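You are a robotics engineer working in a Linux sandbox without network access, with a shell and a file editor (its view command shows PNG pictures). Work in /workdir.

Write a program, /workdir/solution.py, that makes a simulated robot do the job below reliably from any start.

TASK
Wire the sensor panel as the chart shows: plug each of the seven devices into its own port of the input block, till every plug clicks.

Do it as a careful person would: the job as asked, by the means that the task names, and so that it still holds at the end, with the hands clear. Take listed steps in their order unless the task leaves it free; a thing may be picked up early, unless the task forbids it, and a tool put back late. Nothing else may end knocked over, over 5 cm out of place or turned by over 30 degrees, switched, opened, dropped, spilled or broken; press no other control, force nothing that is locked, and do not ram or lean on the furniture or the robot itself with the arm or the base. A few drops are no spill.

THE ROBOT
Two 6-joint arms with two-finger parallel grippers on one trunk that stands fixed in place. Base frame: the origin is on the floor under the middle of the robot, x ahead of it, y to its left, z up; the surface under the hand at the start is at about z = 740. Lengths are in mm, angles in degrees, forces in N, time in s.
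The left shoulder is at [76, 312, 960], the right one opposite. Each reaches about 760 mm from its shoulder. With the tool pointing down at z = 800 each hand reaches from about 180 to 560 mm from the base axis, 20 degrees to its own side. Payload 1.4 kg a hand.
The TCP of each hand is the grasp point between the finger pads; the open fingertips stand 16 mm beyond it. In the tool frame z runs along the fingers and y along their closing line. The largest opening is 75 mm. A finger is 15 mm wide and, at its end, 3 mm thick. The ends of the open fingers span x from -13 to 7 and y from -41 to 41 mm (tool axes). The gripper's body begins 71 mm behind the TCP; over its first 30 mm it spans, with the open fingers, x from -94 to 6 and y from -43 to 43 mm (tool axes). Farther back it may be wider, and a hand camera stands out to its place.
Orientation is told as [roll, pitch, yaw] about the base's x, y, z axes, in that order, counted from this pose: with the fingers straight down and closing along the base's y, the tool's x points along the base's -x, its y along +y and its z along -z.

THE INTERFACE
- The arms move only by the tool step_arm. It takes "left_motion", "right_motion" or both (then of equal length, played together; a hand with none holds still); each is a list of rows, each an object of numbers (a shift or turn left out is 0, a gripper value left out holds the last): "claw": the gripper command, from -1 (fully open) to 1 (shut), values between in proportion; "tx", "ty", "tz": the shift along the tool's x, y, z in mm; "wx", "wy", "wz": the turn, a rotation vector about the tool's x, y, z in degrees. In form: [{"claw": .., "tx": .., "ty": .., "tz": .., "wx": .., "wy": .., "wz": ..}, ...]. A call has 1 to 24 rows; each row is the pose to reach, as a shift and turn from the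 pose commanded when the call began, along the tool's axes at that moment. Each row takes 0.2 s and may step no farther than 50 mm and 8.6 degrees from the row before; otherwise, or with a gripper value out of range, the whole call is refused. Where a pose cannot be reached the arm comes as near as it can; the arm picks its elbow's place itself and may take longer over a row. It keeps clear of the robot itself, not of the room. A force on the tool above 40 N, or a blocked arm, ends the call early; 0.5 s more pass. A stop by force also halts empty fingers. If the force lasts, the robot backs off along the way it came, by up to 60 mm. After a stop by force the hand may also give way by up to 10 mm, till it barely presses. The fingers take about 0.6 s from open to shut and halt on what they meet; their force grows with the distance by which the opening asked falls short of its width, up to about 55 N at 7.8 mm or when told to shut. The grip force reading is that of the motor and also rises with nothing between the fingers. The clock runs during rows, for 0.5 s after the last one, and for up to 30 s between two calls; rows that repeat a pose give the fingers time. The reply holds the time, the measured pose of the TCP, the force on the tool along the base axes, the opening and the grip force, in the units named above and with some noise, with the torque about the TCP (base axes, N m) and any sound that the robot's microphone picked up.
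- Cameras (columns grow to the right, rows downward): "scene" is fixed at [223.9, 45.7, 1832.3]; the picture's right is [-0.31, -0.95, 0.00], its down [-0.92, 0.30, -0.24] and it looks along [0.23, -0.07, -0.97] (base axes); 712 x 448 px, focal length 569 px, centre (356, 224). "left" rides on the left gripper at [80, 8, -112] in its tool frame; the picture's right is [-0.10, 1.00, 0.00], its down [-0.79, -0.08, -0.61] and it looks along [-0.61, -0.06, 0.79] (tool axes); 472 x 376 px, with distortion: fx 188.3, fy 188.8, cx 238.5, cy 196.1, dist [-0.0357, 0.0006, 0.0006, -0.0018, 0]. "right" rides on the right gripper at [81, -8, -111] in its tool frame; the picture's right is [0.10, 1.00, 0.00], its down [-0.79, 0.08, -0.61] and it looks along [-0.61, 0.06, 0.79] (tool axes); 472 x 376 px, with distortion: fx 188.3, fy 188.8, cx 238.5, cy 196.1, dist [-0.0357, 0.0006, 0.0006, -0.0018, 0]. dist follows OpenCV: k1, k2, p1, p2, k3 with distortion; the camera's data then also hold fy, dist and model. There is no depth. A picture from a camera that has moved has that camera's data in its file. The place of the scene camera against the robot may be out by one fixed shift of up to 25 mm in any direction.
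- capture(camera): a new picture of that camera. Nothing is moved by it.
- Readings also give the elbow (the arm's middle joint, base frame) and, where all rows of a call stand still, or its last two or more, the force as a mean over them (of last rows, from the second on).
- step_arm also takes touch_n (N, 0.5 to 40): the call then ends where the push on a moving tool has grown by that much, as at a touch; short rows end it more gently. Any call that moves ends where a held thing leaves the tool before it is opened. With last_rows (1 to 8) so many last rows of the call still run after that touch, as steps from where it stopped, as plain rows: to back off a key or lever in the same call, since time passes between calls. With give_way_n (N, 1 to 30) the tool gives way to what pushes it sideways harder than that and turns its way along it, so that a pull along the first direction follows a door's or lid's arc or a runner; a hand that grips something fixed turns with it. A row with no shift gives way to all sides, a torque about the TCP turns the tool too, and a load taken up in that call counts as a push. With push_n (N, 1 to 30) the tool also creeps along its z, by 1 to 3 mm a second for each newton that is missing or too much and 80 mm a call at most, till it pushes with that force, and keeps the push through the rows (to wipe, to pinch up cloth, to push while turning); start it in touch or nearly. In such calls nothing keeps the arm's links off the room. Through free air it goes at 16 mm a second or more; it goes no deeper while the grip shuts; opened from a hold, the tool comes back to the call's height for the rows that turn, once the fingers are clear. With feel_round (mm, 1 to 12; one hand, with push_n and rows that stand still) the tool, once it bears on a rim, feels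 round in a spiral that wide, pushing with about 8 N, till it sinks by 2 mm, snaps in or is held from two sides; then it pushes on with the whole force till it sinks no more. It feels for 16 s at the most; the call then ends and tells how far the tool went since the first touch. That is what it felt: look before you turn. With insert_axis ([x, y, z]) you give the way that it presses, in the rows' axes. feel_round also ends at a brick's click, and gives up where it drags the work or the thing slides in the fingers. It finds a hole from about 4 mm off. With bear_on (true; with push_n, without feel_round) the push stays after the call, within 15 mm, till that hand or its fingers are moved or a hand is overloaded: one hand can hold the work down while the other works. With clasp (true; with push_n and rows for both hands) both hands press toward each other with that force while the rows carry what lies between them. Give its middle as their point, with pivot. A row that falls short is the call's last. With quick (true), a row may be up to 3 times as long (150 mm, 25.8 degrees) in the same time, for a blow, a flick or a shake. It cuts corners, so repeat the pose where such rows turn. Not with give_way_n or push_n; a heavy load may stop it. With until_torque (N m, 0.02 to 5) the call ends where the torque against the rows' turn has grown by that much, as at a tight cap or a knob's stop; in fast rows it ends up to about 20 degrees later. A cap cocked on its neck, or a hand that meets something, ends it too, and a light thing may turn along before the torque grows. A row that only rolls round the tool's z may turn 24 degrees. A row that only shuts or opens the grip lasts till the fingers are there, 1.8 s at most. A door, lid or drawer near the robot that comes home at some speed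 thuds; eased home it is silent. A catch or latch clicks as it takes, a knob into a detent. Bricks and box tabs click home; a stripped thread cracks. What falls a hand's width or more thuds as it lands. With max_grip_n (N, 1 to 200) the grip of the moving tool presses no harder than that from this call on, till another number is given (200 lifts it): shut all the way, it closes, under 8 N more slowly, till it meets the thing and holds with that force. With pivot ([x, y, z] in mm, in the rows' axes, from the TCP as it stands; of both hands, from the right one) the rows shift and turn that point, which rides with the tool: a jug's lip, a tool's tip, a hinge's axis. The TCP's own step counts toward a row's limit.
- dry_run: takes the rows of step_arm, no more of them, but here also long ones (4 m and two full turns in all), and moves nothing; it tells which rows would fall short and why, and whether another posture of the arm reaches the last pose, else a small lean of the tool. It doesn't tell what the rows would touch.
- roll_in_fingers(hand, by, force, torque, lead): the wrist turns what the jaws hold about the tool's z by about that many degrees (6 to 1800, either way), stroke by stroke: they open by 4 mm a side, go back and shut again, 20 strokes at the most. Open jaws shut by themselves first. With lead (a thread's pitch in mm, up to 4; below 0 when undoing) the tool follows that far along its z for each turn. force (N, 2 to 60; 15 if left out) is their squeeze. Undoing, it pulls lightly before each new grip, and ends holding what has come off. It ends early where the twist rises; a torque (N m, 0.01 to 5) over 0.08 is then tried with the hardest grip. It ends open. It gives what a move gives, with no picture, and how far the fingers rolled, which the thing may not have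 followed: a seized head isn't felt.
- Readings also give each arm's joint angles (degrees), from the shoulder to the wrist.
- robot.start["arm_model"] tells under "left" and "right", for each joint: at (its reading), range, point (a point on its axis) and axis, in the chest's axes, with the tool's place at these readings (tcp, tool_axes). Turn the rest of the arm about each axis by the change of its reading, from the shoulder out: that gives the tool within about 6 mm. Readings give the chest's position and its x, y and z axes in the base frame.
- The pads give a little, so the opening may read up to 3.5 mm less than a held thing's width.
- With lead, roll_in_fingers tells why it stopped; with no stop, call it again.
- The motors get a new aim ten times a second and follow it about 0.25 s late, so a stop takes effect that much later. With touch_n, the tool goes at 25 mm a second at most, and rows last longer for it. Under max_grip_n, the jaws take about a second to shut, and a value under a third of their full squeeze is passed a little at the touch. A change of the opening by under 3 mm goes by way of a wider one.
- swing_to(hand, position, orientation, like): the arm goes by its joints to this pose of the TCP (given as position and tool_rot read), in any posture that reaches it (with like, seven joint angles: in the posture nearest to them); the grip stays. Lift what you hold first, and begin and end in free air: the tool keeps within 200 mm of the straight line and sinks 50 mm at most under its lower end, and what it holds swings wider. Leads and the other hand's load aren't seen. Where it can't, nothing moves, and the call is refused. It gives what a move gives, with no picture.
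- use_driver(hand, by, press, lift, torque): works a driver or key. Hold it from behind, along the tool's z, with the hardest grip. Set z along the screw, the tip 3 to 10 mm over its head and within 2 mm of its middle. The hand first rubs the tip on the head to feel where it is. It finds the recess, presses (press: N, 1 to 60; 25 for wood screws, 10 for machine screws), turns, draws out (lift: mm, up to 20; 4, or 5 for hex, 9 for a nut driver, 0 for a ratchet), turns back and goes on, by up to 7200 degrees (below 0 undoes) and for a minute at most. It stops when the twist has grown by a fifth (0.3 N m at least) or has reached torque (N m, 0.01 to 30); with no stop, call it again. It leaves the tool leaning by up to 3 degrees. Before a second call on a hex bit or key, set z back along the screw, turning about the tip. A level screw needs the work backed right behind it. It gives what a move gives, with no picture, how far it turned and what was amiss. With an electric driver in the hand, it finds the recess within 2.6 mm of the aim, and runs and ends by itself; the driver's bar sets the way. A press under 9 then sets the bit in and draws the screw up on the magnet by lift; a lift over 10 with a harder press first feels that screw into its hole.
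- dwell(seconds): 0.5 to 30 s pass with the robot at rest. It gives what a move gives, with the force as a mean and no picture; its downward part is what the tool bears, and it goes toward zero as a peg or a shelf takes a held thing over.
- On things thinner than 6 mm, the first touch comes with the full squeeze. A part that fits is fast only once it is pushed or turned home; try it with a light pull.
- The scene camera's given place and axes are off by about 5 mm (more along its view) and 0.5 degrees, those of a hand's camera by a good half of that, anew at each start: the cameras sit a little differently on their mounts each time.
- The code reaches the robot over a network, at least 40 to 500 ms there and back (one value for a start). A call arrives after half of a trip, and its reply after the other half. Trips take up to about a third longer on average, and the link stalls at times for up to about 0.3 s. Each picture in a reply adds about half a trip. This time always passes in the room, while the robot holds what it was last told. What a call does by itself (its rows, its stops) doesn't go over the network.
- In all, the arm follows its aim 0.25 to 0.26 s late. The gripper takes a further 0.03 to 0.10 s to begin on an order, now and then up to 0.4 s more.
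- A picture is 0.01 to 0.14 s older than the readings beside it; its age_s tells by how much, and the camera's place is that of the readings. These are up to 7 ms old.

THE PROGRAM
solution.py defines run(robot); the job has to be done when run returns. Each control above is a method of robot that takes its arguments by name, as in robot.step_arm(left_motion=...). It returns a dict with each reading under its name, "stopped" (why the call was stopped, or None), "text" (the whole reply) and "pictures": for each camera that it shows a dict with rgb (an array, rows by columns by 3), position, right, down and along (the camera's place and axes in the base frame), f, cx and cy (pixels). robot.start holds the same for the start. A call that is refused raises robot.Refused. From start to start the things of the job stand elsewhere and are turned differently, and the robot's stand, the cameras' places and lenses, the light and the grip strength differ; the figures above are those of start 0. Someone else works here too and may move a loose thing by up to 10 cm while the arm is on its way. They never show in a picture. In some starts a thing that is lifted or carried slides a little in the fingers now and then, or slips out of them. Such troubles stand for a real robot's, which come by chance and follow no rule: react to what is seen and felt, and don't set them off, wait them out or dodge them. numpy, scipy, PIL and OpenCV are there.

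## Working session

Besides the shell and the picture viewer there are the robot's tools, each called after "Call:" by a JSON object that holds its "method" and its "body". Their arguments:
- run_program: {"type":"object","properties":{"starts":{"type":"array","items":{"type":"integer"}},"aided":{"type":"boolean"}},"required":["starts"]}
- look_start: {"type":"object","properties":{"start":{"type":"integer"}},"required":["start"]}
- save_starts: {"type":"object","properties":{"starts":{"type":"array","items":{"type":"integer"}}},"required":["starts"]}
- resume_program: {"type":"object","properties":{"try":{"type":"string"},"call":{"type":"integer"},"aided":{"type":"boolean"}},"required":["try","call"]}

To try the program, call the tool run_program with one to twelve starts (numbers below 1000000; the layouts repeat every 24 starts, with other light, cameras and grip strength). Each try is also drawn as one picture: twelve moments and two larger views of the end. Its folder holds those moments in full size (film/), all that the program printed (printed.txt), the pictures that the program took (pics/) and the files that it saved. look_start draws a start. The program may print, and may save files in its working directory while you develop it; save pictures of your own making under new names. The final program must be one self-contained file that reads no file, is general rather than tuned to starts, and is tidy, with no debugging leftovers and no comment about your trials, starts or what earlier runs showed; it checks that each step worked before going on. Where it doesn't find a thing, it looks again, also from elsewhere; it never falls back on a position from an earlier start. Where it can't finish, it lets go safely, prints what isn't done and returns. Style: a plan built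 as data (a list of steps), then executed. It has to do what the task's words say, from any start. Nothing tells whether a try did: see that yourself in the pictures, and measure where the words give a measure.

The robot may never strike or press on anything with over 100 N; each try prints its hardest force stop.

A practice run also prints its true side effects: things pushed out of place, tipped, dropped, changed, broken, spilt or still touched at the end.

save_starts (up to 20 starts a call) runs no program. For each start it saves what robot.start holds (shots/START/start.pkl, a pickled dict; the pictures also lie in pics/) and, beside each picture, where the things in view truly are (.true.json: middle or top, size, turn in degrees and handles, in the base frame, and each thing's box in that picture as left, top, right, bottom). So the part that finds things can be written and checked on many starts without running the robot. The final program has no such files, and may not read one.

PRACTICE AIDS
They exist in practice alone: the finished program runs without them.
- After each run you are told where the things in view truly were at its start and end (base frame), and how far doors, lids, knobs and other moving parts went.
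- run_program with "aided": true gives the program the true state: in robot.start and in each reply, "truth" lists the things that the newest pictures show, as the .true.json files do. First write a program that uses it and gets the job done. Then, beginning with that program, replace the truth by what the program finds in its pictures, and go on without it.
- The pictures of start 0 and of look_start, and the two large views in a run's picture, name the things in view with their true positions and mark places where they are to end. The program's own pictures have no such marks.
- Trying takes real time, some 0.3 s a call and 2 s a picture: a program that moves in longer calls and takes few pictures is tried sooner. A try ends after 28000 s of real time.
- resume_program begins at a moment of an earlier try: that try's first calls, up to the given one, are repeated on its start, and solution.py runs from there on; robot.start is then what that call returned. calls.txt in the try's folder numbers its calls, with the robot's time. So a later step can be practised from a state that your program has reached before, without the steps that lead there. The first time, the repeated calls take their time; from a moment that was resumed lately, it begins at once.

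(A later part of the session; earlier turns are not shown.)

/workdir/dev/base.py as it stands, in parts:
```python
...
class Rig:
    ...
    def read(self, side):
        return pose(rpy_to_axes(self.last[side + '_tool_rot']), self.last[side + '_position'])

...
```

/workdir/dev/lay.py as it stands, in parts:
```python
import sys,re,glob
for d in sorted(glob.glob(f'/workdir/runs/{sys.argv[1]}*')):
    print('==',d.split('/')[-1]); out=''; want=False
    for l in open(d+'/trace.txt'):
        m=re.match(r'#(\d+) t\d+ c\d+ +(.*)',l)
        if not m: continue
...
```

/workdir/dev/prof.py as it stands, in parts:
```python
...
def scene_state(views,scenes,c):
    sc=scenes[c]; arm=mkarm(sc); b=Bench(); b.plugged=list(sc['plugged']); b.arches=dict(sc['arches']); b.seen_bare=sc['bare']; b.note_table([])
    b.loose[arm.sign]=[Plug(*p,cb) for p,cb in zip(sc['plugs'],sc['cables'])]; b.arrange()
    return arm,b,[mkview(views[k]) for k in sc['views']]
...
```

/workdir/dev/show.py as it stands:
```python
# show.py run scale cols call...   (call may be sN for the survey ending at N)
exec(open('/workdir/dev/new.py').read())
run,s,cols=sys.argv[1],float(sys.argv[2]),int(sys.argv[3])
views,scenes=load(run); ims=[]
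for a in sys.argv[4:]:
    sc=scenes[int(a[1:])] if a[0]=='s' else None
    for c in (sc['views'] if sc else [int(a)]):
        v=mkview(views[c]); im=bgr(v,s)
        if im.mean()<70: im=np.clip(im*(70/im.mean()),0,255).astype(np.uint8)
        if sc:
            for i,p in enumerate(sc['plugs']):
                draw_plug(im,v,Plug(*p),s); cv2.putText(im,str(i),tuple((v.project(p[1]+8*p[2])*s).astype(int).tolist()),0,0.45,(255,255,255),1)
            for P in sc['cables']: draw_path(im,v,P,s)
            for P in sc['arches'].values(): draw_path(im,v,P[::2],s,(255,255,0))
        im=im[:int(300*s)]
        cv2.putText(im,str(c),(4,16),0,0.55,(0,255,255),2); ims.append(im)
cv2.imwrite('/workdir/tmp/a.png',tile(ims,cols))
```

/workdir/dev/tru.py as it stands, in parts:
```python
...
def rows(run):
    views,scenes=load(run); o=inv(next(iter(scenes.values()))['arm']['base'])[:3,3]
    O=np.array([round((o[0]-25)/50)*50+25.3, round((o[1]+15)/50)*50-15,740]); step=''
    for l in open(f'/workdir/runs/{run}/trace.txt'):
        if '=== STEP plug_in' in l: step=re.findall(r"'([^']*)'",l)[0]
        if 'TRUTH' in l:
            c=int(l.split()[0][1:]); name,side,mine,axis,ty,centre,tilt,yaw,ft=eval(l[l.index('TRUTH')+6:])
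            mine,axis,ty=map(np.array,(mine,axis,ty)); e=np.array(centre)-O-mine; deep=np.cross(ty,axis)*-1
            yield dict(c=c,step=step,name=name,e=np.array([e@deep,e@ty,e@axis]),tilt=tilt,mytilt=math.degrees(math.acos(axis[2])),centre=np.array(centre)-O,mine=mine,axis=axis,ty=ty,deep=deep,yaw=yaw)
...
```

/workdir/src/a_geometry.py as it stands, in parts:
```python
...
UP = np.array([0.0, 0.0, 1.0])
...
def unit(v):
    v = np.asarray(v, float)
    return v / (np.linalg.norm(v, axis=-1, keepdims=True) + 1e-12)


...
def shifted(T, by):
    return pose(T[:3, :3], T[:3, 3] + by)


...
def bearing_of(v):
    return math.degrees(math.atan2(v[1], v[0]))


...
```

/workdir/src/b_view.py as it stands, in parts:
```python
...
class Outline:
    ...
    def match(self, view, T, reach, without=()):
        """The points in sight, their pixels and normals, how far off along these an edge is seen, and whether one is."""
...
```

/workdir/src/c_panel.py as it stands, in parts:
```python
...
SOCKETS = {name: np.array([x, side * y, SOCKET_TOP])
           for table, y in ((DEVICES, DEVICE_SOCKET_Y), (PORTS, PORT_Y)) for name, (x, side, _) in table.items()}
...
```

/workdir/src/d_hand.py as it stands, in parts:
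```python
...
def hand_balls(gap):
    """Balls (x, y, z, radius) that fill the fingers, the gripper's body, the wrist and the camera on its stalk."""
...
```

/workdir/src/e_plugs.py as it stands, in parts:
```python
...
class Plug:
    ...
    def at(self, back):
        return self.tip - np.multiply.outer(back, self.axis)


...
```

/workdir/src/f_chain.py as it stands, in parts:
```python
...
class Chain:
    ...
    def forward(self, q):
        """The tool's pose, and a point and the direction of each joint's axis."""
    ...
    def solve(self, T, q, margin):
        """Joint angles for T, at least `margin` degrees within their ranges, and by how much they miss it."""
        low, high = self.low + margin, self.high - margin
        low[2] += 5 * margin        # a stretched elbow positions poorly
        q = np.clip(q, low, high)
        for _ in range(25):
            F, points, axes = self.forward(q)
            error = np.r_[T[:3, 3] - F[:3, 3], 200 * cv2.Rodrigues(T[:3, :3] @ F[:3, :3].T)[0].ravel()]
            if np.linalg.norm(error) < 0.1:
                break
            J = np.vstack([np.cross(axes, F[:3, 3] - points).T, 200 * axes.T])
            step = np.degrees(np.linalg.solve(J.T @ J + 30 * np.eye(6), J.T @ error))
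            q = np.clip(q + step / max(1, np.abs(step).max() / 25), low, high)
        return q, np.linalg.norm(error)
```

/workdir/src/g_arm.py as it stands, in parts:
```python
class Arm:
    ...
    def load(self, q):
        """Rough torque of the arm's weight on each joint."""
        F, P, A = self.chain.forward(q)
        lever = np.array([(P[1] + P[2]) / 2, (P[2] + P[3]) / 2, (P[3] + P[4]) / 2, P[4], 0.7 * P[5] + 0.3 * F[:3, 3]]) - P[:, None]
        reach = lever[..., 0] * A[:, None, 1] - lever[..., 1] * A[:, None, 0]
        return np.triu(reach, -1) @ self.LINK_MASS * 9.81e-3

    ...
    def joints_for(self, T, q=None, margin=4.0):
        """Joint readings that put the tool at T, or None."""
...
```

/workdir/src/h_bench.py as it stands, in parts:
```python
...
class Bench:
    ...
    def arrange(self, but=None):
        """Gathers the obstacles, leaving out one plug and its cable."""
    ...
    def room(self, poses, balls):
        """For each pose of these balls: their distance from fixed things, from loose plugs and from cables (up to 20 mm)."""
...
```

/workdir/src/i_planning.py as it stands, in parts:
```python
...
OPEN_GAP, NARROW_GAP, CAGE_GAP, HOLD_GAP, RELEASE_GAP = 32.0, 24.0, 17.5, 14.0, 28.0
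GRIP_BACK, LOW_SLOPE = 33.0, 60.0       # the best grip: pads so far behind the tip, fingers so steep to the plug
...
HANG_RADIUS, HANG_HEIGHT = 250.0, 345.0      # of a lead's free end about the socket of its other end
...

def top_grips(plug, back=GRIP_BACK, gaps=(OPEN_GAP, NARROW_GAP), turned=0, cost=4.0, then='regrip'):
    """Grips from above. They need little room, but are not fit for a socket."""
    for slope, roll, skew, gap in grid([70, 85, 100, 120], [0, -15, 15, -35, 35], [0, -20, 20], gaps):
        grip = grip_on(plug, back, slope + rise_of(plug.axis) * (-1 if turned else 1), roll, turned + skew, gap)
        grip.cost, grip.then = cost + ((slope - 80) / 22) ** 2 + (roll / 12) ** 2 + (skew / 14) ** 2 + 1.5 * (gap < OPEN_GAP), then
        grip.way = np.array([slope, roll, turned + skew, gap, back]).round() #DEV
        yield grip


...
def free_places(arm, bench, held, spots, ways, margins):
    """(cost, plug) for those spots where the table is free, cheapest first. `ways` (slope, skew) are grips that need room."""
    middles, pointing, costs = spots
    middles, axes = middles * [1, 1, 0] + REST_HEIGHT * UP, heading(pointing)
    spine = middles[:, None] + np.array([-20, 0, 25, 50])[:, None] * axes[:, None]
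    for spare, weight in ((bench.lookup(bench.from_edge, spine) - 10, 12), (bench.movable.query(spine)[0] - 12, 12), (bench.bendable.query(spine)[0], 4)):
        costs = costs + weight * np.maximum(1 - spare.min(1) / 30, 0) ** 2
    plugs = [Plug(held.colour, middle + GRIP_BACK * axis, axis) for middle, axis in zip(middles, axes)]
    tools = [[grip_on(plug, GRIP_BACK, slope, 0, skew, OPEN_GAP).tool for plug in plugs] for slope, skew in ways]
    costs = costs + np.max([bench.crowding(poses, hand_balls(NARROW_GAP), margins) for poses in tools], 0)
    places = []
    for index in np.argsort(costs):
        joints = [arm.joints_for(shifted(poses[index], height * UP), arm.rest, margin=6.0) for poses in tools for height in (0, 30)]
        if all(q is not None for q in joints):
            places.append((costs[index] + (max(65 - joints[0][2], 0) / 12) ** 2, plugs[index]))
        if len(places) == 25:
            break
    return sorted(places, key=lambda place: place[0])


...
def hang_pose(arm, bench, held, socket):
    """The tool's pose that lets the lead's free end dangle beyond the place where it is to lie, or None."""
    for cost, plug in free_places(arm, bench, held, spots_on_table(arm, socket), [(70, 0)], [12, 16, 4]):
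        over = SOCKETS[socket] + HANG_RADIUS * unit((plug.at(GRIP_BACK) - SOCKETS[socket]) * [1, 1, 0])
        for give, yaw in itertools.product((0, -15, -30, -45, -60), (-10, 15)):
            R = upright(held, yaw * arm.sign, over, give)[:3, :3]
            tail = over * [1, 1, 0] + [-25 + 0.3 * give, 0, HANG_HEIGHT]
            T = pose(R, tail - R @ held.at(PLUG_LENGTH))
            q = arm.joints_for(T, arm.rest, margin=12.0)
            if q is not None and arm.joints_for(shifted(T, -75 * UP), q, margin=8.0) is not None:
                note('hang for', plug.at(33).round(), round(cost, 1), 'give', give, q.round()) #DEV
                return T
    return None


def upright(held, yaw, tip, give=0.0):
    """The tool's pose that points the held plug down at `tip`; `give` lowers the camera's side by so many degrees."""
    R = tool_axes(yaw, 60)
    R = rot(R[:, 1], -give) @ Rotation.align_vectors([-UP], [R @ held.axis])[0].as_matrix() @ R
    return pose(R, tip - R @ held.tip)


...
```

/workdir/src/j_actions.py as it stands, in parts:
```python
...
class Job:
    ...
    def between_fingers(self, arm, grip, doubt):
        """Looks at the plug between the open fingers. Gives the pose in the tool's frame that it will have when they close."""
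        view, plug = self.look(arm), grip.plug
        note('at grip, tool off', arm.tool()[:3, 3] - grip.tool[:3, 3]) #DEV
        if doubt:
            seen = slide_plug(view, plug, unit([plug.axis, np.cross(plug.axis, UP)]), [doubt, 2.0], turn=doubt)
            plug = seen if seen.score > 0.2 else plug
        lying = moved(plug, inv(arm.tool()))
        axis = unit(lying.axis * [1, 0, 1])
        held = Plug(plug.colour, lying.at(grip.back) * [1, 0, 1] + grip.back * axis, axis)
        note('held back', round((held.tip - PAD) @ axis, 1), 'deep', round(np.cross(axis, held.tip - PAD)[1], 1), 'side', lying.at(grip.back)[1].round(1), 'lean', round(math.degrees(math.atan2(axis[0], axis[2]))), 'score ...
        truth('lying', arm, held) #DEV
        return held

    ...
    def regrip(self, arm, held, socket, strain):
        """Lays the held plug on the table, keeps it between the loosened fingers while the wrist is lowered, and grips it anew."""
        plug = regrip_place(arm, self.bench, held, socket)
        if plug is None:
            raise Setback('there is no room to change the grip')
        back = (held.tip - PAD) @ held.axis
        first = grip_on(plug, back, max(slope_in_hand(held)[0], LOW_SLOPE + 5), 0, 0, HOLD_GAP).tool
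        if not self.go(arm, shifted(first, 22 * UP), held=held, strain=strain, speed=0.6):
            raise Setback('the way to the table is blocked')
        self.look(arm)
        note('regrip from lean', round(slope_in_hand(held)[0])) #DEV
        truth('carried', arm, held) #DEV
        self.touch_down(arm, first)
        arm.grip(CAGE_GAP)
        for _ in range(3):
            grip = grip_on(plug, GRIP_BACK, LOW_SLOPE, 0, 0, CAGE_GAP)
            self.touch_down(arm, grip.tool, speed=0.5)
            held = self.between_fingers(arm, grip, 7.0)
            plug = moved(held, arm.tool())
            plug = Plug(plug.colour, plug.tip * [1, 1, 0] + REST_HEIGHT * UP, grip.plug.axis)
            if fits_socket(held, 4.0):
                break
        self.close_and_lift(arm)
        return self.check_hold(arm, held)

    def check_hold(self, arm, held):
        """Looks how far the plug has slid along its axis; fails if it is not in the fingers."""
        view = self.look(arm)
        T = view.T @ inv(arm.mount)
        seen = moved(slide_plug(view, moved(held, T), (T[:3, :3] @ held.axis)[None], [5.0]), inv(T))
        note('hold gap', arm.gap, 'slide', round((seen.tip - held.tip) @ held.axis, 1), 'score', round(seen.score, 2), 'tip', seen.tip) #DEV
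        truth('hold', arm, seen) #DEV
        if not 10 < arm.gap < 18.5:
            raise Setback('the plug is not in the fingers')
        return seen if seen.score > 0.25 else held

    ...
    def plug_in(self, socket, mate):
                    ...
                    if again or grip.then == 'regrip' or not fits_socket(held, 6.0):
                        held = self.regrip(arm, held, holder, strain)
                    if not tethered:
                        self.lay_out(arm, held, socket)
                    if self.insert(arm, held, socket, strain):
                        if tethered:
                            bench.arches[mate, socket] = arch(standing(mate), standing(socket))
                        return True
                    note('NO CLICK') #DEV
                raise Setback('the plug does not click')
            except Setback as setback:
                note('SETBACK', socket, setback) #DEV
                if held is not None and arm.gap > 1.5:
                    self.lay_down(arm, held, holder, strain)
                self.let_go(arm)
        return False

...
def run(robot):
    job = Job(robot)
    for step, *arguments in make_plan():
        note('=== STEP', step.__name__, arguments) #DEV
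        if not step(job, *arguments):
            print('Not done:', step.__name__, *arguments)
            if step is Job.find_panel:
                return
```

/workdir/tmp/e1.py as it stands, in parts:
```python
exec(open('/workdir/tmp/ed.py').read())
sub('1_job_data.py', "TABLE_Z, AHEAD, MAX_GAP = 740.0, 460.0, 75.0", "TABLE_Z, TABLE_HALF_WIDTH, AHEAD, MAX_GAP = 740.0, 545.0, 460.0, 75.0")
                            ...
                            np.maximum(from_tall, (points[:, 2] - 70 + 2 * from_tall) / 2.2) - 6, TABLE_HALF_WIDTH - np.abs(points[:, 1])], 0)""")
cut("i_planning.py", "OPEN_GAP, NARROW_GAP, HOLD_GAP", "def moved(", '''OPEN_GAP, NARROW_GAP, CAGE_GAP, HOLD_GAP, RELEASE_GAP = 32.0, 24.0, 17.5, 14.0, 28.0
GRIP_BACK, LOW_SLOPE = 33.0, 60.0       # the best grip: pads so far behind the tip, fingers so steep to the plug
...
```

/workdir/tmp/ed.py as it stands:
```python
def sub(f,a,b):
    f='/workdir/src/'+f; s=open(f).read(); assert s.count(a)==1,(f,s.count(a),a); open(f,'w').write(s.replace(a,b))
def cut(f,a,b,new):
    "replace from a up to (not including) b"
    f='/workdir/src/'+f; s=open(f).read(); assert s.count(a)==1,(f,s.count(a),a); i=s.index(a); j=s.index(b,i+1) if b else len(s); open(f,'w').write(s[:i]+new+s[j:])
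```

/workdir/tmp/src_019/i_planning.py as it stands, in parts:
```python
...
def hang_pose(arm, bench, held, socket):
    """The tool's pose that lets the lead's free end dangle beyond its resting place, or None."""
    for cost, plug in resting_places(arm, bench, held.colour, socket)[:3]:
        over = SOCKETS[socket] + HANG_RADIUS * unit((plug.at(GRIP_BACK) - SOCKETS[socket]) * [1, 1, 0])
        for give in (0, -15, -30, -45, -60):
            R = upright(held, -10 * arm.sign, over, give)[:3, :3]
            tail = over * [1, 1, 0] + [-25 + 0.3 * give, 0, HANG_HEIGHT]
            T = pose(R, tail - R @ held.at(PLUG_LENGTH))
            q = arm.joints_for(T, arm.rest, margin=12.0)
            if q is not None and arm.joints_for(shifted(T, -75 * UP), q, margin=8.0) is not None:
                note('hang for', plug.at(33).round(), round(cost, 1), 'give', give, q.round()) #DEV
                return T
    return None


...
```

```bash
cd /workdir && cat > tmp/p2.py <<'EOF'
exec(open('/workdir/dev/prof.py').read().split("if __name__")[0])
views,scenes=load('019_start1'); arm,b,V=scene_state(views,scenes,663)
for p in b.loose[1]:
    print(p.at(33).round(),bearing_of(p.axis))
    b.arrange(but=p)
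    for g in list(top_grips(p))[::2]:
        if abs(g.way[1])<=15 and g.way[2]==0: print(g.way,b.room([g.tool],hand_balls(32)).round(1),arm.joints_for(g.tool,arm.rest), arm.joints_for(shifted(g.tool,45*UP),arm.rest))
EOF
python3 tmp/p2.py; python3 dev/show.py 019_start1 1.2 2 s663
```

```text
[-102.  262.    8.] -113.85371775966368
[70.  0.  0. 32. 33.] [[ 6.  -5.9 -2.4]] [ -6.19  41.16 110.74  36.7   72.69  56.96] [ -6.19  34.34 109.35  44.91  72.69  56.96]
[ 70. -15.   0.  32.  33.] [[ 5.9 -5.2  1.8]] [-3.17 49.54 95.16 55.9  78.83 61.98] [-3.17 43.57 93.95 63.09 78.81 61.97]
[70. 15.  0. 32. 33.] [[ 5.9 -6.1  1.1]] [ -9.87  34.52 124.19  18.75  65.01  52.37] [ -9.86  26.55 122.72  28.19  65.01  52.38]
[85.  0.  0. 32. 33.] [[ 6.3 -6.3  1.2]] [  0.25  33.09 118.96  27.99  85.27  64.83] [  0.24  26.14 116.67  37.24  85.27  64.82]
[ 85. -15.   0.  32.  33.] [[ 5.9 -5.3  7.1]] [  3.09  42.92 101.6   49.38  90.54  68.43] [ 3.08 37.07 99.55 57.28 90.55 68.42]
[85. 15.  0. 32. 33.] [[ 5.9 -6.6  1.2]] [ -3.41  25.43 134.24   7.17  78.49  61.76] [ -3.41  16.8  131.83  18.22  78.49  61.75]
[100.   0.   0.  32.  33.] [[ 6.  -6.4  2.8]] [  8.1   28.02 124.69  22.36  99.46  72.43] [  8.07  20.81 121.93  32.32  99.46  72.4 ]
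[100. -15.   0.  32.  33.] [[ 5.7 -5.3  7.7]] [ 10.22  38.7  106.31  45.15 103.2   74.8 ] [ 10.2   32.81 103.84  53.5  103.21  74.78]
[100.  15.   0.  32.  33.] [[ 5.7 -7.1  2.2]] [  5.25  19.54 141.13  -0.29  94.52  70.5 ] [  5.22  10.18 138.17  12.04  94.52  70.48]
[120.   0.   0.  32.  33.] [[ 6.  -6.2  5.7]] [ 19.69  27.2  127.89  19.99 119.81  83.36] [ 19.65  19.53 125.28  30.24 119.81  83.31]
[120. -15.   0.  32.  33.] [[ 4.1 -7.1  7.3]] [ 20.3   37.87 109.89  42.78 120.89  84.05] [ 20.26  31.59 107.67  51.25 120.89  84.  ]
[120.  15.   0.  32.  33.] [[ 4.1 -6.4  5.6]] [ 18.88  19.33 144.42  -4.01 118.39  82.83] [ 18.82   9.13 141.67   8.91 118.37  82.77]
[-123.  263.    8.] -107.29993303666284
[70.  0.  0. 32. 33.] [[  6.   -6.9 -11.3]] [ -7.85  36.53 120.04  30.48  71.91  62.04] [ -7.84  28.97 118.6   39.49  71.91  62.05]
[ 70. -15.   0.  32.  33.] [[ 5.9 -7.1 -8.4]] [ -5.06  44.74 104.94  50.01  77.13  66.43] [ -5.07  38.22 103.73  57.74  77.11  66.42]
[70. 15.  0. 32. 33.] [[ 5.9 -5.1  4.9]] [-11.34  29.98 133.48  11.63  65.22  57.99] [-11.33  20.89 131.91  22.29  65.22  58.  ]
[85.  0.  0. 32. 33.] [[ 6.3 -6.5  6.1]] [ -0.5   29.03 126.44  24.1   85.14  70.66] [ -0.51  21.38 124.05  34.14  85.14  70.65]
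[ 85. -15.   0.  32.  33.] [[ 5.9 -6.7  7.4]] [  1.85  38.88 109.44  45.58  89.15  73.55] [  1.84  32.54 107.39  53.98  89.15  73.54]
[85. 15.  0. 32. 33.] [[ 5.9 -5.9 15.2]] [ -3.61  21.23 141.8    2.62  79.82  68.08] [ -3.62  11.46 139.19  15.    79.82  68.07]
[100.   0.   0.  32.  33.] [[ 6.  -7.1 12.6]] [  8.29  24.88 130.09  21.27  99.78  79.26] [  8.27  17.13 127.21  31.89  99.78  79.23]
[100. -15.   0.  32.  33.] [[ 5.7 -6.4 11.7]] [  9.62  35.67 112.08  43.74 101.93  80.75] [  9.6   29.39 109.6   52.49 101.94  80.73]
[100.  15.   0.  32.  33.] [[ 5.7 -6.2 18. ]] [  6.46  16.05 146.57  -1.48  96.85  77.95] [  6.43   5.77 143.36  12.02  96.84  77.92]
[120.   0.   0.  32.  33.] [[ 6.  -6.6 16.4]] [ 20.81  25.92 130.1   23.51 119.94  92.17] [ 20.76  18.03 127.44  34.02 119.93  92.11]
[120. -15.   0.  32.  33.] [[ 4.1 -5.8 15.6]] [ 20.39  36.59 112.7   45.02 119.27  91.46] [ 20.35  30.09 110.52  53.69 119.28  91.41]
[120.  15.   0.  32.  33.] [[ 4.1 -6.7 17.7]] [ 21.41  17.69 146.31   0.75 120.87  92.85] [ 21.34   7.22 143.39  14.11 120.86  92.78]
```

View /workdir/tmp/a.png

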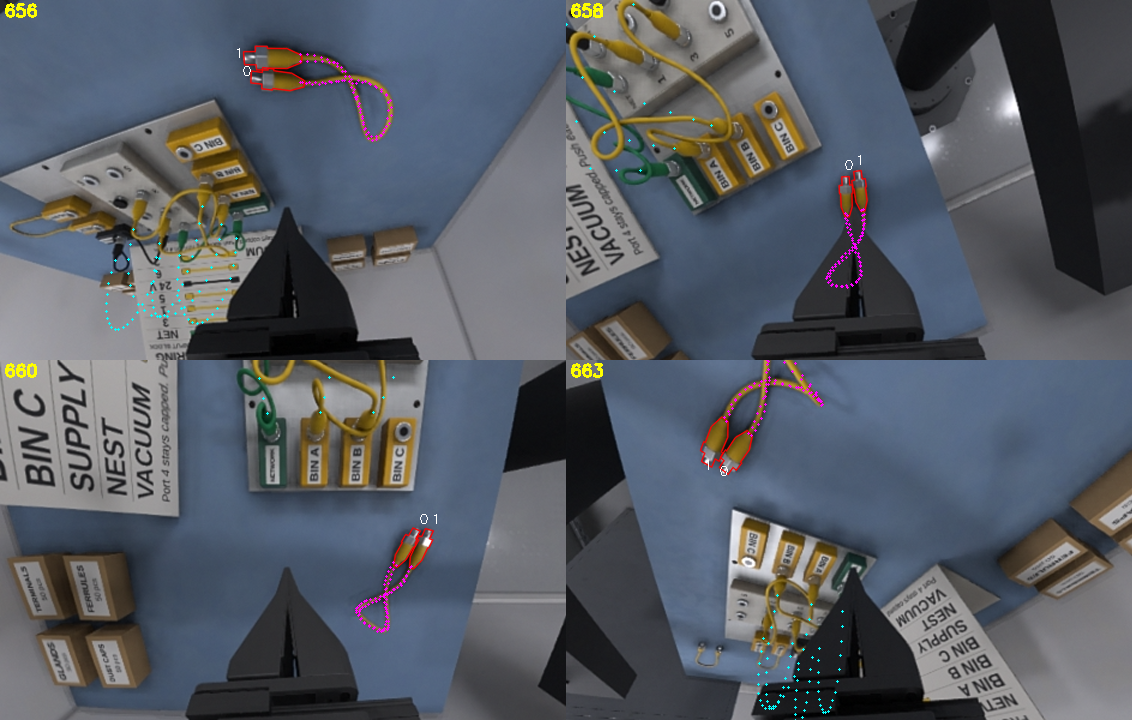

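```bash
cd /workdir && cat > tmp/e2.py <<'EOF'
exec(open('/workdir/tmp/ed.py').read())
sub('i_planning.py', "gaps=(OPEN_GAP, NARROW_GAP), turned", "gaps=(OPEN_GAP, NARROW_GAP, 20.0), turned")
sub('i_planning.py', "+ 1.5 * (gap < OPEN_GAP), then", "+ (OPEN_GAP - gap) / 5, then")
sub('i_planning.py', """        joints = [arm.joints_for(shifted(poses[index], height * UP), arm.rest, margin=6.0) for poses in tools for height in (0, 30)]
        if all(q is not None for q in joints):
            places.append((costs[index] + (max(65 - joints[0][2], 0) / 12) ** 2, plugs[index]))
        if len(places) == 25:
            break
""", """        q = arm.joints_for(tools[0][index], arm.rest, margin=6.0)
        if q is not None and all(arm.joints_for(shifted(poses[index], 30 * UP), q, margin=6.0) is not None for poses in tools):
            places.append((costs[index] + (max(65 - q[2], 0) / 12) ** 2, plugs[index]))
        if len(places) == 25 or len(places) > 10 and costs[index] > min(places, key=lambda place: place[0])[0] + 3 and len(ways) > 1:
            break
""")
sub('i_planning.py', """        over = SOCKETS[socket] + HANG_RADIUS * unit((plug.at(GRIP_BACK) - SOCKETS[socket]) * [1, 1, 0])
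        for give, yaw in itertools.product((0, -15, -30, -45, -60), (-10, 15)):
            R =""", """        for radius, give in itertools.product((HANG_RADIUS, HANG_RADIUS - 45), (0, -20, -40, -60)):
            over = SOCKETS[socket] + radius * unit((plug.at(GRIP_BACK) - SOCKETS[socket]) * [1, 1, 0])
            R =""")
sub('i_planning.py', "upright(held, yaw * arm.sign, over, give)", "upright(held, -10 * arm.sign, over, give)")
sub('i_planning.py', "'give', give, q.round()) #DEV", "'radius', radius, 'give', give, q.round()) #DEV")
sub('f_chain.py', """        for _ in range(25):
            F, points, axes = self.forward(q)""", """        for _ in range(25):
            (F, points, axes), before = self.forward(q), q""")
sub('f_chain.py', """low, high)
        return q, np""", """low, high)
            if np.abs(q - before).max() < 0.002:
                break
        return q, np""")
EOF
python3 tmp/e2.py && python3 build.py && python3 tmp/p1.py 019_start5 2>&1 | sed -E 's/\. +/ /g; s/\[ +/[/g' | cut -c1-230 | head -8
```

```text
1741 lines
== 019_start5
left stations [-66, None, -217, -282, -203, None, None, -180, -156, -153, -189, -175]
31 (NETWORK) [116 292 8.] -96 [85 15 0 32 33.] 5.6 regrip t 4.6 5.6 6.8 place [82 296 8 ] -75 1 9|place [82 296 8 ] -75 4 5|hang for [-81 223 8 ] 37 2 radius 250 0 give 0 [13 -42 129 37 93 2 ]
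left stations [-66, None, -217, -282, -203, None, None, -180, -156, -154, -188, -175]
105 NETWORK [172 119 14.] -71 [70 35 0 32 33.] 13.3 regrip t 1.4 3.3 3.9 place [108 322 8 ] 62 6 8|place [-29 277 8 ] 153 24 1
right stations [-68, None, -243, -305, -238, None, None, -224, -155, -147, -218, -213]
215 (SUPPLY) [131 -280 8.] 58 [59 0 0 32.] 0.7 insert t 2.0 3.1 4.6 place [-14 -296 8 ] 75 1 8|place [18 -296 8 ] 75 4 1|hang for [-58 -253 8 ] 5 5 radius 250 0 give 0 [-11 -35 126 34 73 -13 ]
right stations [-68, None, -243, -305, -238, -289, None, -224, -154, -147, -218, -213]
```

Call:
{"method": "run_program", "body": {"starts": [1,4,5,7,8,9], "aided": true}}

```text
start 1: the program ran to its end; ended at 2578 s after 1602 calls; force stops 0; side effects: none; picture: runs/021_start1/film.png
truly, at the start (base frame, mm): green lead middle [622.0, 382.0, 748.0]; green plug middle [630.0, 297.0, 748.0], turned -158.0 degrees; green plug middle [605.0, 287.0, 748.0], turned 160.0 degrees; yellow lead middle [504.0, 354.0, 743.0]; yellow plug middle [514.0, 257.0, 748.0], turned -1.0 degrees; yellow plug middle [473.0, 264.0, 748.0], turned -6.0 degrees; yellow lead middle [303.0, 200.0, 760.0]; yellow plug middle [343.0, 131.0, 748.0], turned 20.0 degrees; yellow plug middle [303.0, 119.0, 748.0], turned 20.0 degrees; yellow lead middle [358.0, 319.0, 743.0]; yellow plug middle [367.0, 223.0, 748.0], turned -5.0 degrees; yellow plug middle [325.0, 228.0, 748.0], turned -5.0 degrees; black lead middle [590.0, -404.0, 743.0]; black plug middle [608.0, -309.0, 748.0], turned 4.0 degrees; black plug middle [566.0, -310.0, 748.0], turned 4.0 degrees; yellow lead middle [488.0, -337.0, 743.0]
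truly, at the end (base frame, mm): green lead middle [560.0, 56.0, 870.0]; green plug middle [547.0, 6.0, 792.0], turned -155.0 degrees; green plug middle [547.0, 113.0, 792.0], turned 31.0 degrees; yellow lead middle [465.0, 24.0, 839.0]; yellow plug middle [451.0, 112.0, 792.0], turned -173.0 degrees; yellow plug middle [499.0, 6.0, 792.0], turned 127.0 degrees; yellow lead middle [410.0, 66.0, 825.0]; yellow plug middle [403.0, 6.0, 792.0], turned 124.0 degrees; yellow plug middle [403.0, 112.0, 793.0], turned -106.0 degrees; yellow lead middle [459.0, 73.0, 818.0]; yellow plug middle [499.0, 113.0, 792.0], turned 64.0 degrees; yellow plug middle [451.0, 6.0, 792.0], turned 34.0 degrees; black lead middle [582.0, -103.0, 842.0]; black plug middle [548.0, -36.0, 792.0], turned -55.0 degrees; black plug middle [547.0, -143.0, 792.0], turned 53.0 degrees; yellow lead middle [503.0, -83.0, 822.0]

start 4: the program ran to its end; ended at 4134 s after 2514 calls; force stops 2, the hardest at 61 N; side effects: none; picture: runs/021_start4/film.png
truly, at the start (base frame, mm): green lead middle [522.0, 220.0, 743.0]; green plug middle [575.0, 139.0, 748.0], turned 23.0 degrees; green plug middle [535.0, 124.0, 748.0], turned 23.0 degrees; yellow lead middle [450.0, 239.0, 743.0]; yellow plug middle [477.0, 147.0, 748.0], turned 6.0 degrees; yellow plug middle [435.0, 144.0, 748.0], turned 6.0 degrees; yellow lead middle [360.0, 206.0, 743.0]; yellow plug middle [380.0, 111.0, 748.0], turned 1.0 degrees; yellow plug middle [338.0, 112.0, 748.0], turned 1.0 degrees; yellow lead middle [253.0, 223.0, 743.0]; yellow plug middle [271.0, 128.0, 748.0], turned 0.0 degrees; yellow plug middle [229.0, 129.0, 748.0], turned 0.0 degrees; black lead middle [575.0, -422.0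, 743.0]; black plug middle [550.0, -329.0, 748.0], turned 30.0 degrees; black plug middle [513.0, -348.0, 748.0], turned 30.0 degrees; yellow lead middle [441.0, -457.0, 743.0]
truly, at the end (base frame, mm): green lead middle [535.0, -42.0, 843.0]; green plug middle [497.0, 13.0, 792.0], turned 175.0 degrees; green plug middle [497.0, -94.0, 792.0], turned 123.0 degrees; yellow lead middle [458.0, -57.0, 812.0]; yellow plug middle [401.0, 12.0, 794.0], turned -171.0 degrees; yellow plug middle [449.0, -94.0, 792.0], turned 128.0 degrees; yellow lead middle [423.0, -11.0, 823.0]; yellow plug middle [449.0, 13.0, 792.0], turned 136.0 degrees; yellow plug middle [402.0, -93.0, 792.0], turned -169.0 degrees; yellow lead middle [398.0, 227.0, 759.0]; yellow plug middle [331.0, 228.0, 748.0], turned 140.0 degrees; yellow plug middle [347.0, 208.0, 755.0], turned 172.0 degrees; black lead middle [505.0, -223.0, 822.0]; black plug middle [497.0, -136.0, 792.0], turned -10.0 degrees; black plug middle [497.0, -243.0, 792.0], turned -125.0 degrees; yellow lead middle [459.0, -199.0, 842.0]
Not done: plug_in BIN C 5
Not done: plug_in 5 BIN C
Not done: plug_in 6 NEST

start 5: the program ran to its end; ended at 2380 s after 1346 calls; force stops 3, the hardest at 40 N; side effects: none; picture: runs/021_start5/film.png
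truly, at the start (base frame, mm): green lead middle [621.0, 361.0, 743.0]; green plug middle [631.0, 265.0, 748.0], turned -4.0 degrees; green plug middle [590.0, 269.0, 748.0], turned -4.0 degrees; yellow lead middle [476.0, 293.0, 743.0]; yellow plug middle [514.0, 204.0, 748.0], turned 13.0 degrees; yellow plug middle [473.0, 197.0, 748.0], turned 13.0 degrees; yellow lead middle [407.0, 327.0, 743.0]; yellow plug middle [428.0, 233.0, 748.0], turned 2.0 degrees; yellow plug middle [386.0, 233.0, 748.0], turned 2.0 degrees; yellow lead middle [345.0, 191.0, 743.0]; yellow plug middle [352.0, 95.0, 748.0], turned -6.0 degrees; yellow plug middle [310.0, 101.0, 748.0], turned -6.0 degrees; black lead middle [543.0, -357.0, 744.0]; black plug middle [610.0, -290.0, 748.0], turned -31.0 degrees; black plug middle [576.0, -265.0, 748.0], turned -29.0 degrees; yellow lead middle [490.0, -357.0, 745.0]
truly, at the end (base frame, mm): green lead middle [554.0, 81.0, 812.0]; green plug middle [548.0, 113.0, 792.0], turned -178.0 degrees; green plug middle [547.0, 6.0, 792.0], turned 103.0 degrees; yellow lead middle [507.0, 67.0, 844.0]; yellow plug middle [452.0, 112.0, 793.0], turned -168.0 degrees; yellow plug middle [499.0, 6.0, 792.0], turned 126.0 degrees; yellow lead middle [468.0, 76.0, 819.0]; yellow plug middle [499.0, 112.0, 792.0], turned 111.0 degrees; yellow plug middle [451.0, 6.0, 792.0], turned 69.0 degrees; yellow lead middle [410.0, 83.0, 809.0]; yellow plug middle [404.0, 6.0, 792.0], turned -32.0 degrees; yellow plug middle [404.0, 113.0, 792.0], turned -168.0 degrees; black lead middle [550.0, -183.0, 794.0]; black plug middle [547.0, -143.0, 792.0], turned 49.0 degrees; black plug middle [533.0, -165.0, 784.0], turned 64.0 degrees; yellow lead middle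 [448.0, -97.0, 823.0]
Not done: plug_in 24 V SUPPLY

start 7: the program ran to its end; ended at 1234 s after 693 calls; force stops 0; side effects: none; picture: runs/021_start7/film.png
truly, at the start (base frame, mm): green lead middle [586.0, 391.0, 743.0]; green plug middle [627.0, 304.0, 748.0], turned 17.0 degrees; green plug middle [587.0, 293.0, 748.0], turned 13.0 degrees; yellow lead middle [518.0, 362.0, 743.0]; yellow plug middle [539.0, 267.0, 748.0], turned 3.0 degrees; yellow plug middle [497.0, 268.0, 748.0], turned 1.0 degrees; yellow lead middle [416.0, 406.0, 743.0]; yellow plug middle [433.0, 311.0, 748.0], turned 0.0 degrees; yellow plug middle [391.0, 313.0, 748.0], turned 0.0 degrees; yellow lead middle [293.0, 322.0, 743.0]; yellow plug middle [323.0, 230.0, 748.0], turned 7.0 degrees; yellow plug middle [281.0, 226.0, 748.0], turned 7.0 degrees; black lead middle [559.0, -253.0, 743.0]; black plug middle [628.0, -185.0, 748.0], turned -31.0 degrees; black plug middle [592.0, -163.0, 748.0], turned -31.0 degrees; yellow lead middle [491.0, -334.0, 743.0]
truly, at the end (base frame, mm): green lead middle [585.0, 110.0, 844.0]; green plug middle [547.0, 162.0, 792.0], turned 176.0 degrees; green plug middle [548.0, 56.0, 792.0], turned 116.0 degrees; yellow lead middle [509.0, 116.0, 832.0]; yellow plug middle [451.0, 163.0, 792.0], turned -169.0 degrees; yellow plug middle [499.0, 56.0, 792.0], turned 124.0 degrees; yellow lead middle [488.0, 128.0, 835.0]; yellow plug middle [499.0, 163.0, 792.0], turned 135.0 degrees; yellow plug middle [451.0, 56.0, 792.0], turned 151.0 degrees; yellow lead middle [413.0, 135.0, 816.0]; yellow plug middle [404.0, 163.0, 792.0], turned -169.0 degrees; yellow plug middle [404.0, 56.0, 792.0], turned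 128.0 degrees; black lead middle [585.0, -24.0, 861.0]; black plug middle [546.0, 14.0, 792.0], turned 0.0 degrees; black plug middle [548.0, -93.0, 792.0], turned 99.0 degrees; yellow lead middle [509.0, -49.0, 839.0]

start 8: the program ran to its end; ended at 3892 s after 2436 calls; force stops 1, the hardest at 40 N; side effects: none; picture: runs/021_start8/film.png
truly, at the start (base frame, mm): green lead middle [623.0, 395.0, 743.0]; green plug middle [638.0, 300.0, 748.0], turned -1.0 degrees; green plug middle [596.0, 303.0, 748.0], turned -1.0 degrees; yellow lead middle [545.0, 370.0, 743.0]; yellow plug middle [541.0, 274.0, 748.0], turned -13.0 degrees; yellow plug middle [500.0, 284.0, 748.0], turned -13.0 degrees; yellow lead middle [306.0, 270.0, 743.0]; yellow plug middle [353.0, 185.0, 748.0], turned 18.0 degrees; yellow plug middle [313.0, 173.0, 748.0], turned 18.0 degrees; yellow lead middle [292.0, 384.0, 743.0]; yellow plug middle [348.0, 304.0, 748.0], turned 24.0 degrees; yellow plug middle [309.0, 289.0, 748.0], turned 21.0 degrees; black lead middle [689.0, -315.0, 743.0]; black plug middle [668.0, -221.0, 748.0], turned 27.0 degrees; black plug middle [630.0, -238.0, 748.0], turned 27.0 degrees; yellow lead middle [491.0, -307.0, 743.0]
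truly, at the end (base frame, mm): green lead middle [553.0, 118.0, 808.0]; green plug middle [548.0, 57.0, 792.0], turned -175.0 degrees; green plug middle [547.0, 163.0, 792.0], turned -171.0 degrees; yellow lead middle [417.0, 134.0, 827.0]; yellow plug middle [404.0, 163.0, 792.0], turned -167.0 degrees; yellow plug middle [404.0, 56.0, 792.0], turned 130.0 degrees; yellow lead middle [509.0, 112.0, 827.0]; yellow plug middle [451.0, 162.0, 792.0], turned -168.0 degrees; yellow plug middle [498.0, 56.0, 792.0], turned 129.0 degrees; yellow lead middle [469.0, 134.0, 818.0]; yellow plug middle [499.0, 163.0, 792.0], turned -164.0 degrees; yellow plug middle [451.0, 55.0, 792.0], turned 129.0 degrees; black lead middle [578.0, -43.0, 860.0]; black plug middle [546.0, 14.0, 792.0], turned -9.0 degrees; black plug middle [547.0, -94.0, 793.0], turned -64.0 degrees; yellow lead middle [492.0, -223.0, 754.0]
Not done: plug_in NEST 6
Not done: plug_in 6 NEST

start 9: the program ran to its end; ended at 1533 s after 884 calls; force stops 0; side effects: none; picture: runs/021_start9/film.png
truly, at the start (base frame, mm): green lead middle [595.0, 346.0, 743.0]; green plug middle [611.0, 251.0, 748.0], turned -1.0 degrees; green plug middle [570.0, 254.0, 748.0], turned -1.0 degrees; yellow lead middle [507.0, 307.0, 743.0]; yellow plug middle [516.0, 211.0, 748.0], turned -5.0 degrees; yellow plug middle [474.0, 216.0, 748.0], turned -5.0 degrees; yellow lead middle [348.0, 233.0, 743.0]; yellow plug middle [343.0, 148.0, 748.0], turned 5.0 degrees; yellow plug middle [301.0, 146.0, 748.0], turned 5.0 degrees; yellow lead middle [337.0, 379.0, 743.0]; yellow plug middle [339.0, 283.0, 748.0], turned -9.0 degrees; yellow plug middle [298.0, 291.0, 748.0], turned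 -9.0 degrees; black lead middle [555.0, -333.0, 744.0]; black plug middle [618.0, -261.0, 748.0], turned -28.0 degrees; black plug middle [582.0, -240.0, 748.0], turned -25.0 degrees; yellow lead middle [493.0, -357.0, 745.0]
truly, at the end (base frame, mm): green lead middle [587.0, 58.0, 842.0]; green plug middle [548.0, 112.0, 792.0], turned -172.0 degrees; green plug middle [548.0, 5.0, 792.0], turned 123.0 degrees; yellow lead middle [510.0, 58.0, 824.0]; yellow plug middle [451.0, 112.0, 792.0], turned -170.0 degrees; yellow plug middle [499.0, 6.0, 792.0], turned 130.0 degrees; yellow lead middle [467.0, 79.0, 818.0]; yellow plug middle [499.0, 113.0, 792.0], turned 147.0 degrees; yellow plug middle [451.0, 6.0, 792.0], turned 11.0 degrees; yellow lead middle [415.0, 86.0, 826.0]; yellow plug middle [403.0, 113.0, 792.0], turned -170.0 degrees; yellow plug middle [403.0, 6.0, 792.0], turned 128.0 degrees; black lead middle [581.0, -105.0, 833.0]; black plug middle [548.0, -35.0, 793.0], turned -76.0 degrees; black plug middle [547.0, -143.0, 792.0], turned 50.0 degrees; yellow lead middle [509.0, -101.0, 839.0]
```

```bash
cd /workdir && cat > dev/sum.py <<'EOF'
# sum.py RUNPREFIX [only bad] : one line per attempt
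import sys,re,glob
def nums(s): return [float(x) for x in re.findall(r'-?\d+\.?\d*(?:e-?\d+)?',s)]
for d in sorted(glob.glob(f'/workdir/runs/{sys.argv[1]}*')):
    print('==',d.split('/')[-1]); line=''; step=''; last=None; rep=0; hs=0; first=True
    def flush(end):
        global line,last,rep
        out=f'{step} {line}{end}'
        if not line and out==last: return
        last=out; print(out.replace('-0 ','0 ').replace('-0,','0,').replace('-0)','0)').replace('/-0/','/0/')); line=''
    for l in open(d+'/trace.txt'):
        m=re.match(r'#(\d+) t\d+ c\d+ +(.*)',l)
        if not m: continue
        c,t=m.groups()
        if t.startswith('=== STEP'):
            if line: flush('OK')
            step=re.findall(r"'([^']*)'",t); step=step[0] if step else ''
        elif t.startswith('SETBACK'): flush('!! '+t[8+len(step)+1:])
        elif t.startswith('NO CLICK'): flush('NC')
        elif t.startswith('chosen'): line+=f'#{c} g'+re.sub(r'[\s.]+',' ',t[6:]).replace('[ ','[').replace(' ]',']').strip()+' '; first=True
        elif t.startswith('at grip'): line+=f'z{nums(t)[-1]:.0f}'
        elif t.startswith('regrip from'): line+=f'R#{c} '; first=True
        elif t.startswith('held back'): n=nums(t); line+=f'b{n[0]:.0f}d{n[1]:.0f}s{n[2]:.0f} '; hs=0
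        elif t.startswith('hold gap'):
            n=nums(t); hs+=1
            if hs<2 or abs(n[1])>3: line+=f'h{n[0]:.0f}/{n[1]:.0f} '
        elif t.startswith('before'):
            y=nums(t[t.index('yaw'):]); line+=(f'y{y[0]:.0f}#{c}' if first else ''); first=False
        elif t.startswith('lowered'): n=nums(t); line+=f'({n[0]:.0f},{n[1]:.0f},{n[2]:.0f})'
        elif t.startswith('pressed'): line+='C' if t.endswith('True') else 'p'
        elif t.startswith('pulled'): line+=f'^{nums(t)[0]:.0f} '
        elif 'leant' in t or 'stopped in' in t: line+=f'<STOP#{c}>'
    if line: flush('OK')
EOF
python3 dev/sum.py 021_start7; python3 dev/sum.py 021_start9; python3 dev/sum.py 021_start1
```

```text
== 021_start7
NETWORK #33 g[59 0 10 32] z-0b35d2s-1 h14/-1 y-35#56(-3,0,-5)C^3 OK
NET #77 g[85 0 0 32 33] z-1b35d4s-2 h14/0 R#88 z0b30d2s2 h14/1 y-25#103(0,0,-3)C^3 OK
SUPPLY #123 g[70 0 20 32 33] z-0b32d2s-2 h14/0 R#135 z1b39d1s0 z1b38d1s-1 z1b40d2s0 h14/2 NC
SUPPLY R#160 z1b38d1s0 z-1b38d3s0 z1b38d1s0 h14/0 y20#187(0,-1,-3)C^0 OK
24 V #208 g[55 0 0 32] z-1b33d3s0 h14/0 y20#224(0,0,-3)C^0 OK
BIN B #244 g[59 0 0 32] z2b35d0s-1 h14/1 y-20#269(0,0,-5)C^1 OK
1 #290 g[85 0 0 32 33] z-0b33d3s3 h14/0 R#301 z1b32d1s1 h14/0 y-20#314(-1,0,-5)C^1 OK
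VACUUM #334 g[59 0 0 32] z1b32d1s-3 h14/0 y20#357(1,0,-4)C^1 OK
2 #378 g[63 0 0 32] z1b36d1s1 h14/1 y20#395(2,1,-3)C^0 OK
BIN A #415 g[59 0 0 32] z2b32d0s-1 h14/1 y-75#436(-1,0,-3)C^1 OK
3 #457 g[85 0 0 32 33] z-0b36d3s0 h14/0 R#469 z1b30d1s1 h15/0 y-20#483(0,0,-5)C^0 OK
BIN C #502 g[59 0 0 32] z1b32d1s-2 h14/0 y-20#523(-1,0,-4)pC^0 OK
5 #546 g[63 0 10 32] z1b32d1s0 h15/1 y-20#564(-1,1,-5)pC^0 OK
NEST #586 g[59 0 0 32] z1b33d1s0 h14/0 y75#607(-1,-2,0)(-3,-2,0)(-14,5,-5)(0,0,-4)C^1 OK
6 #655 g[85 0 0 32 33] z-2b34d5s0 h14/0 R#667 z2b31d0s0 h14/1 y20#680(0,2,-5)pC^0 OK
== 021_start9
NETWORK #33 g[59 8 10 32] z-1b35d1s4 h14/1 y-30#54(-4,0,-6)C^1 OK
NET #75 g[85 0 0 32 33] z0b33d2s-2 h14/1 R#87 z-2b33d4s2 h14/0 y-25#100(4,-1,0)(-4,0,-3)C^1 OK
SUPPLY #130 g[59 0 0 32] z1b35d1s2 h14/1 y20#153(-2,1,-4)C^1 OK
24 V #174 g[85 0 0 32 33] z1b32d2s-1 h14/0 R#186 z1b30d1s-1 h14/3 y25#199(2,-1,-2)pC^1 OK
BIN B #221 g[59 0 0 32] z1b33d2s2 h14/0 y-20#244(0,-1,-5)C^0 OK
1 #265 g[63 0 0 32] z0b32d2s-1 h14/1 y-20#281(-2,0,-6)C^0 OK
VACUUM #301 g[59 0 0 32] z3b34d-1s1 h14/1 y20#324(1,0,-3)pC^0 OK
2 #347 g[59 0 0 32] z2b34d-0s1 h14/1 y20#365(3,4,-1)(-3,1,-1)(-14,-2,-6)(1,0,-5)C^0 OK
BIN A #411 g[63 0 0 32] z0b34d2s2 h14/0 y-65#434(-1,0,-4)C^1 OK
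3 #455 g[100 0 20 32 33] z0b30d2s2 h14/-1 R#466 z0b30d2s-2 h14/1 y-20#481(4,0,-2)ppppp(-7,0,-3)ppppph14/-7 (-10,2,-9)ppppph14/-10 (1,0,-13)pppppNC
3 R#562 z0b52d2s3 z-0b51d2s3 z0b51d2s3 h10/2 NC
3 R#582 z-0b30d2s-2 h2/-1 !! the plug is not in the fingers
3 #604 g[56 0 0 32] z-1b30d3s0 h14/2 y-20#622(-2,-2,-6)C^1 OK
BIN C #641 g[59 0 0 32] z1b32d1s0 h14/1 y-20#663(0,-1,-6)C^1 OK
5 #684 g[63 0 10 32] z-0b34d2s0 h14/2 y-20#701(-2,1,-6)C^1 OK
NEST #721 g[59 0 0 32] z3b34d-0s1 h14/-1 y75#743(-2,0,-3)pC^0 OK
6 #766 g[85 0 0 32 33] z1b34d2s-2 h14/0 R#779 z3b24d-0s-1 z2b24d-0s-1 z2b24d-0s-1 h17/0 NC
6 R#800 z3b23d-1s1 z2b23d-0s1 z2b23d-0s1 h18/0 NC
6 R#822 z2b20d-0s1 z2b19d-0s2 z2b20d-0s2 h18/0 NC
6 !! the plug does not click
6 #857 g[63 0 0 32] z2b34d-0s1 h14/0 y20#873(1,0,-4)C^0 OK
== 021_start1
NETWORK #33 g[100 15 -20 32 33] z-2b33d-1s-2 h15/-2 R#44 z-0b34d2s-1 h14/2 y-35#62(7,4,1)(-6,0,-3)ppppp(-12,0,-12)ppppp(2,-1,-12)pppppNC
NETWORK R#131 z4b30d-2s7 h8/18 !! the plug is not in the fingers
NETWORK #156 g[55 0 0 32] z2b33d1s-3 h14/-1 y-30#179(1,0,-3)C^1 OK
NET #200 g[54 0 0 32] z-1b34d3s0 h14/2 y-20#216(-1,1,-4)C^1 OK
SUPPLY #236 g[59 0 -10 32] z1b32d1s5 h14/0 y20#257(1,0,-2)C^1 OK
24 V #278 g[85 0 0 32 33] z-0b33d3s-2 h14/0 R#289 z1b31d1s0 h14/2 y25#305(4,1,0)(-3,1,1)(-11,-2,-4)pppp<STOP#334>ph14/6 (4,0,-10)pppp<STOP#353>pNC
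24 V R#361 z1b30d1s0 h14/4 y25#378(2,0,-1)pp(-2,1,1)pp(-12,-1,0)(3,0,-3)C^0 OK
BIN B #431 g[59 0 0 32] z1b33d1s-2 h14/1 y-20#456(1,0,-6)C^0 OK
1 #477 g[85 0 0 32 33] z-0b33d3s-3 h14/0 R#489 z2b32d1s0 h14/0 y-20#504(5,3,0)(0,0,-2)C^2 OK
VACUUM #534 g[59 0 0 32] z2b34d0s0 h14/0 y20#557(1,0,-3)C^0 OK
2 #578 g[63 0 -10 32] z1b32d1s-1 h14/0 y20#597(3,3,0)(-2,1,0)(-12,0,-2)pppp<STOP#626>ph14/-7 (3,3,-3)pppp<STOP#646>pNC
2 R#654 z2b29d1s2 h14/2 y20#672(0,1,1)pph14/-5 NC
2 R#686 z2b29d-0s0 h17/0 y20#700(8,2,4)(0,2,1)pp(-7,4,0)(1,2,-5)C^0 OK
BIN A #748 g[59 0 0 32] z1b30d1s0 h14/2 y-75#772(-1,7,0)(-5,4,0)(-12,6,-5)(5,4,-1)NC
BIN A R#811 z2b35d-0s0 h14/1 y-70#833(-3,6,-1)(-6,3,-2)(-12,4,-6)(5,5,-1)NC
BIN A R#872 z2b31d-0s1 h14/0 y-75#895(-1,2,0)(-7,6,0)(-10,2,-1)(0,0,-5)C^1 OK
3 #945 g[59 0 0 32] z1b31d2s-7 h14/0 y-20#965(7,1,0)(2,0,-2)C^2 OK
BIN C #994 g[59 0 -10 32] !! the plug is not where it was
BIN C #1010 g[85 0 -20 20 33] z-0b34d3s1 h14/4 R#1023 z1b33d2s9 h14/2 y-20#1044(8,0,0)(0,0,-4)ppppC^1 OK
5 #1083 g[100 0 0 32 33] z0b34d2s-4 h14/0 R#1095 z1b30d1s-2 h14/2 y-20#1110(0,5,-4)(0,1,-2)ppppph14/-8 (-12,3,-14)ppppph14/-10 (4,1,-12)pppppNC
5 R#1181 z1b41d1s0 z1b40d1s0 z1b40d1s0 h15/1 y-20#1205(-1,2,-14)ppppph14/11 (-5,1,-12)ppppph14/-6 (-9,1,-14)ppppph14/-6 (2,2,-14)pppppNC
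5 R#1287 z2b32d0s-5 h14/-2 h14/-4 y-20#1306(0,0,-11)ppppph14/-6 (-5,2,-13)ppppp(-10,2,-13)ppppph12/6 (4,1,-13)p<STOP#1375>pNC
5 !! the plug does not click
5 #1393 g[100 0 0 32 33] z-2b33d3s1 h14/0 R#1406 z0b41d2s0 z1b40d1s-1 z1b40d1s0 h14/2 y-20#1426(5,-1,-1)NC
5 R#1435 z1b42d2s0 z1b42d1s0 z1b42d1s0 h14/2 NC
5 R#1453 z1b37d1s0 z1b37d2s0 z1b37d1s0 h14/1 y-20#1471(-1,0,-6)pC^1 OK
NEST #1493 g[59 0 0 32] z1b32d1s-1 h14/0 y75#1516(-3,0,0)(-5,-2,0)(-9,1,0)(0,0,-3)C^0 OK
6 #1564 g[85 0 0 32 33] z-0b35d3s0 h14/0 R#1576 z2b31d0s0 h14/1 y20#1589(1,2,-4)pC^0 OK
```

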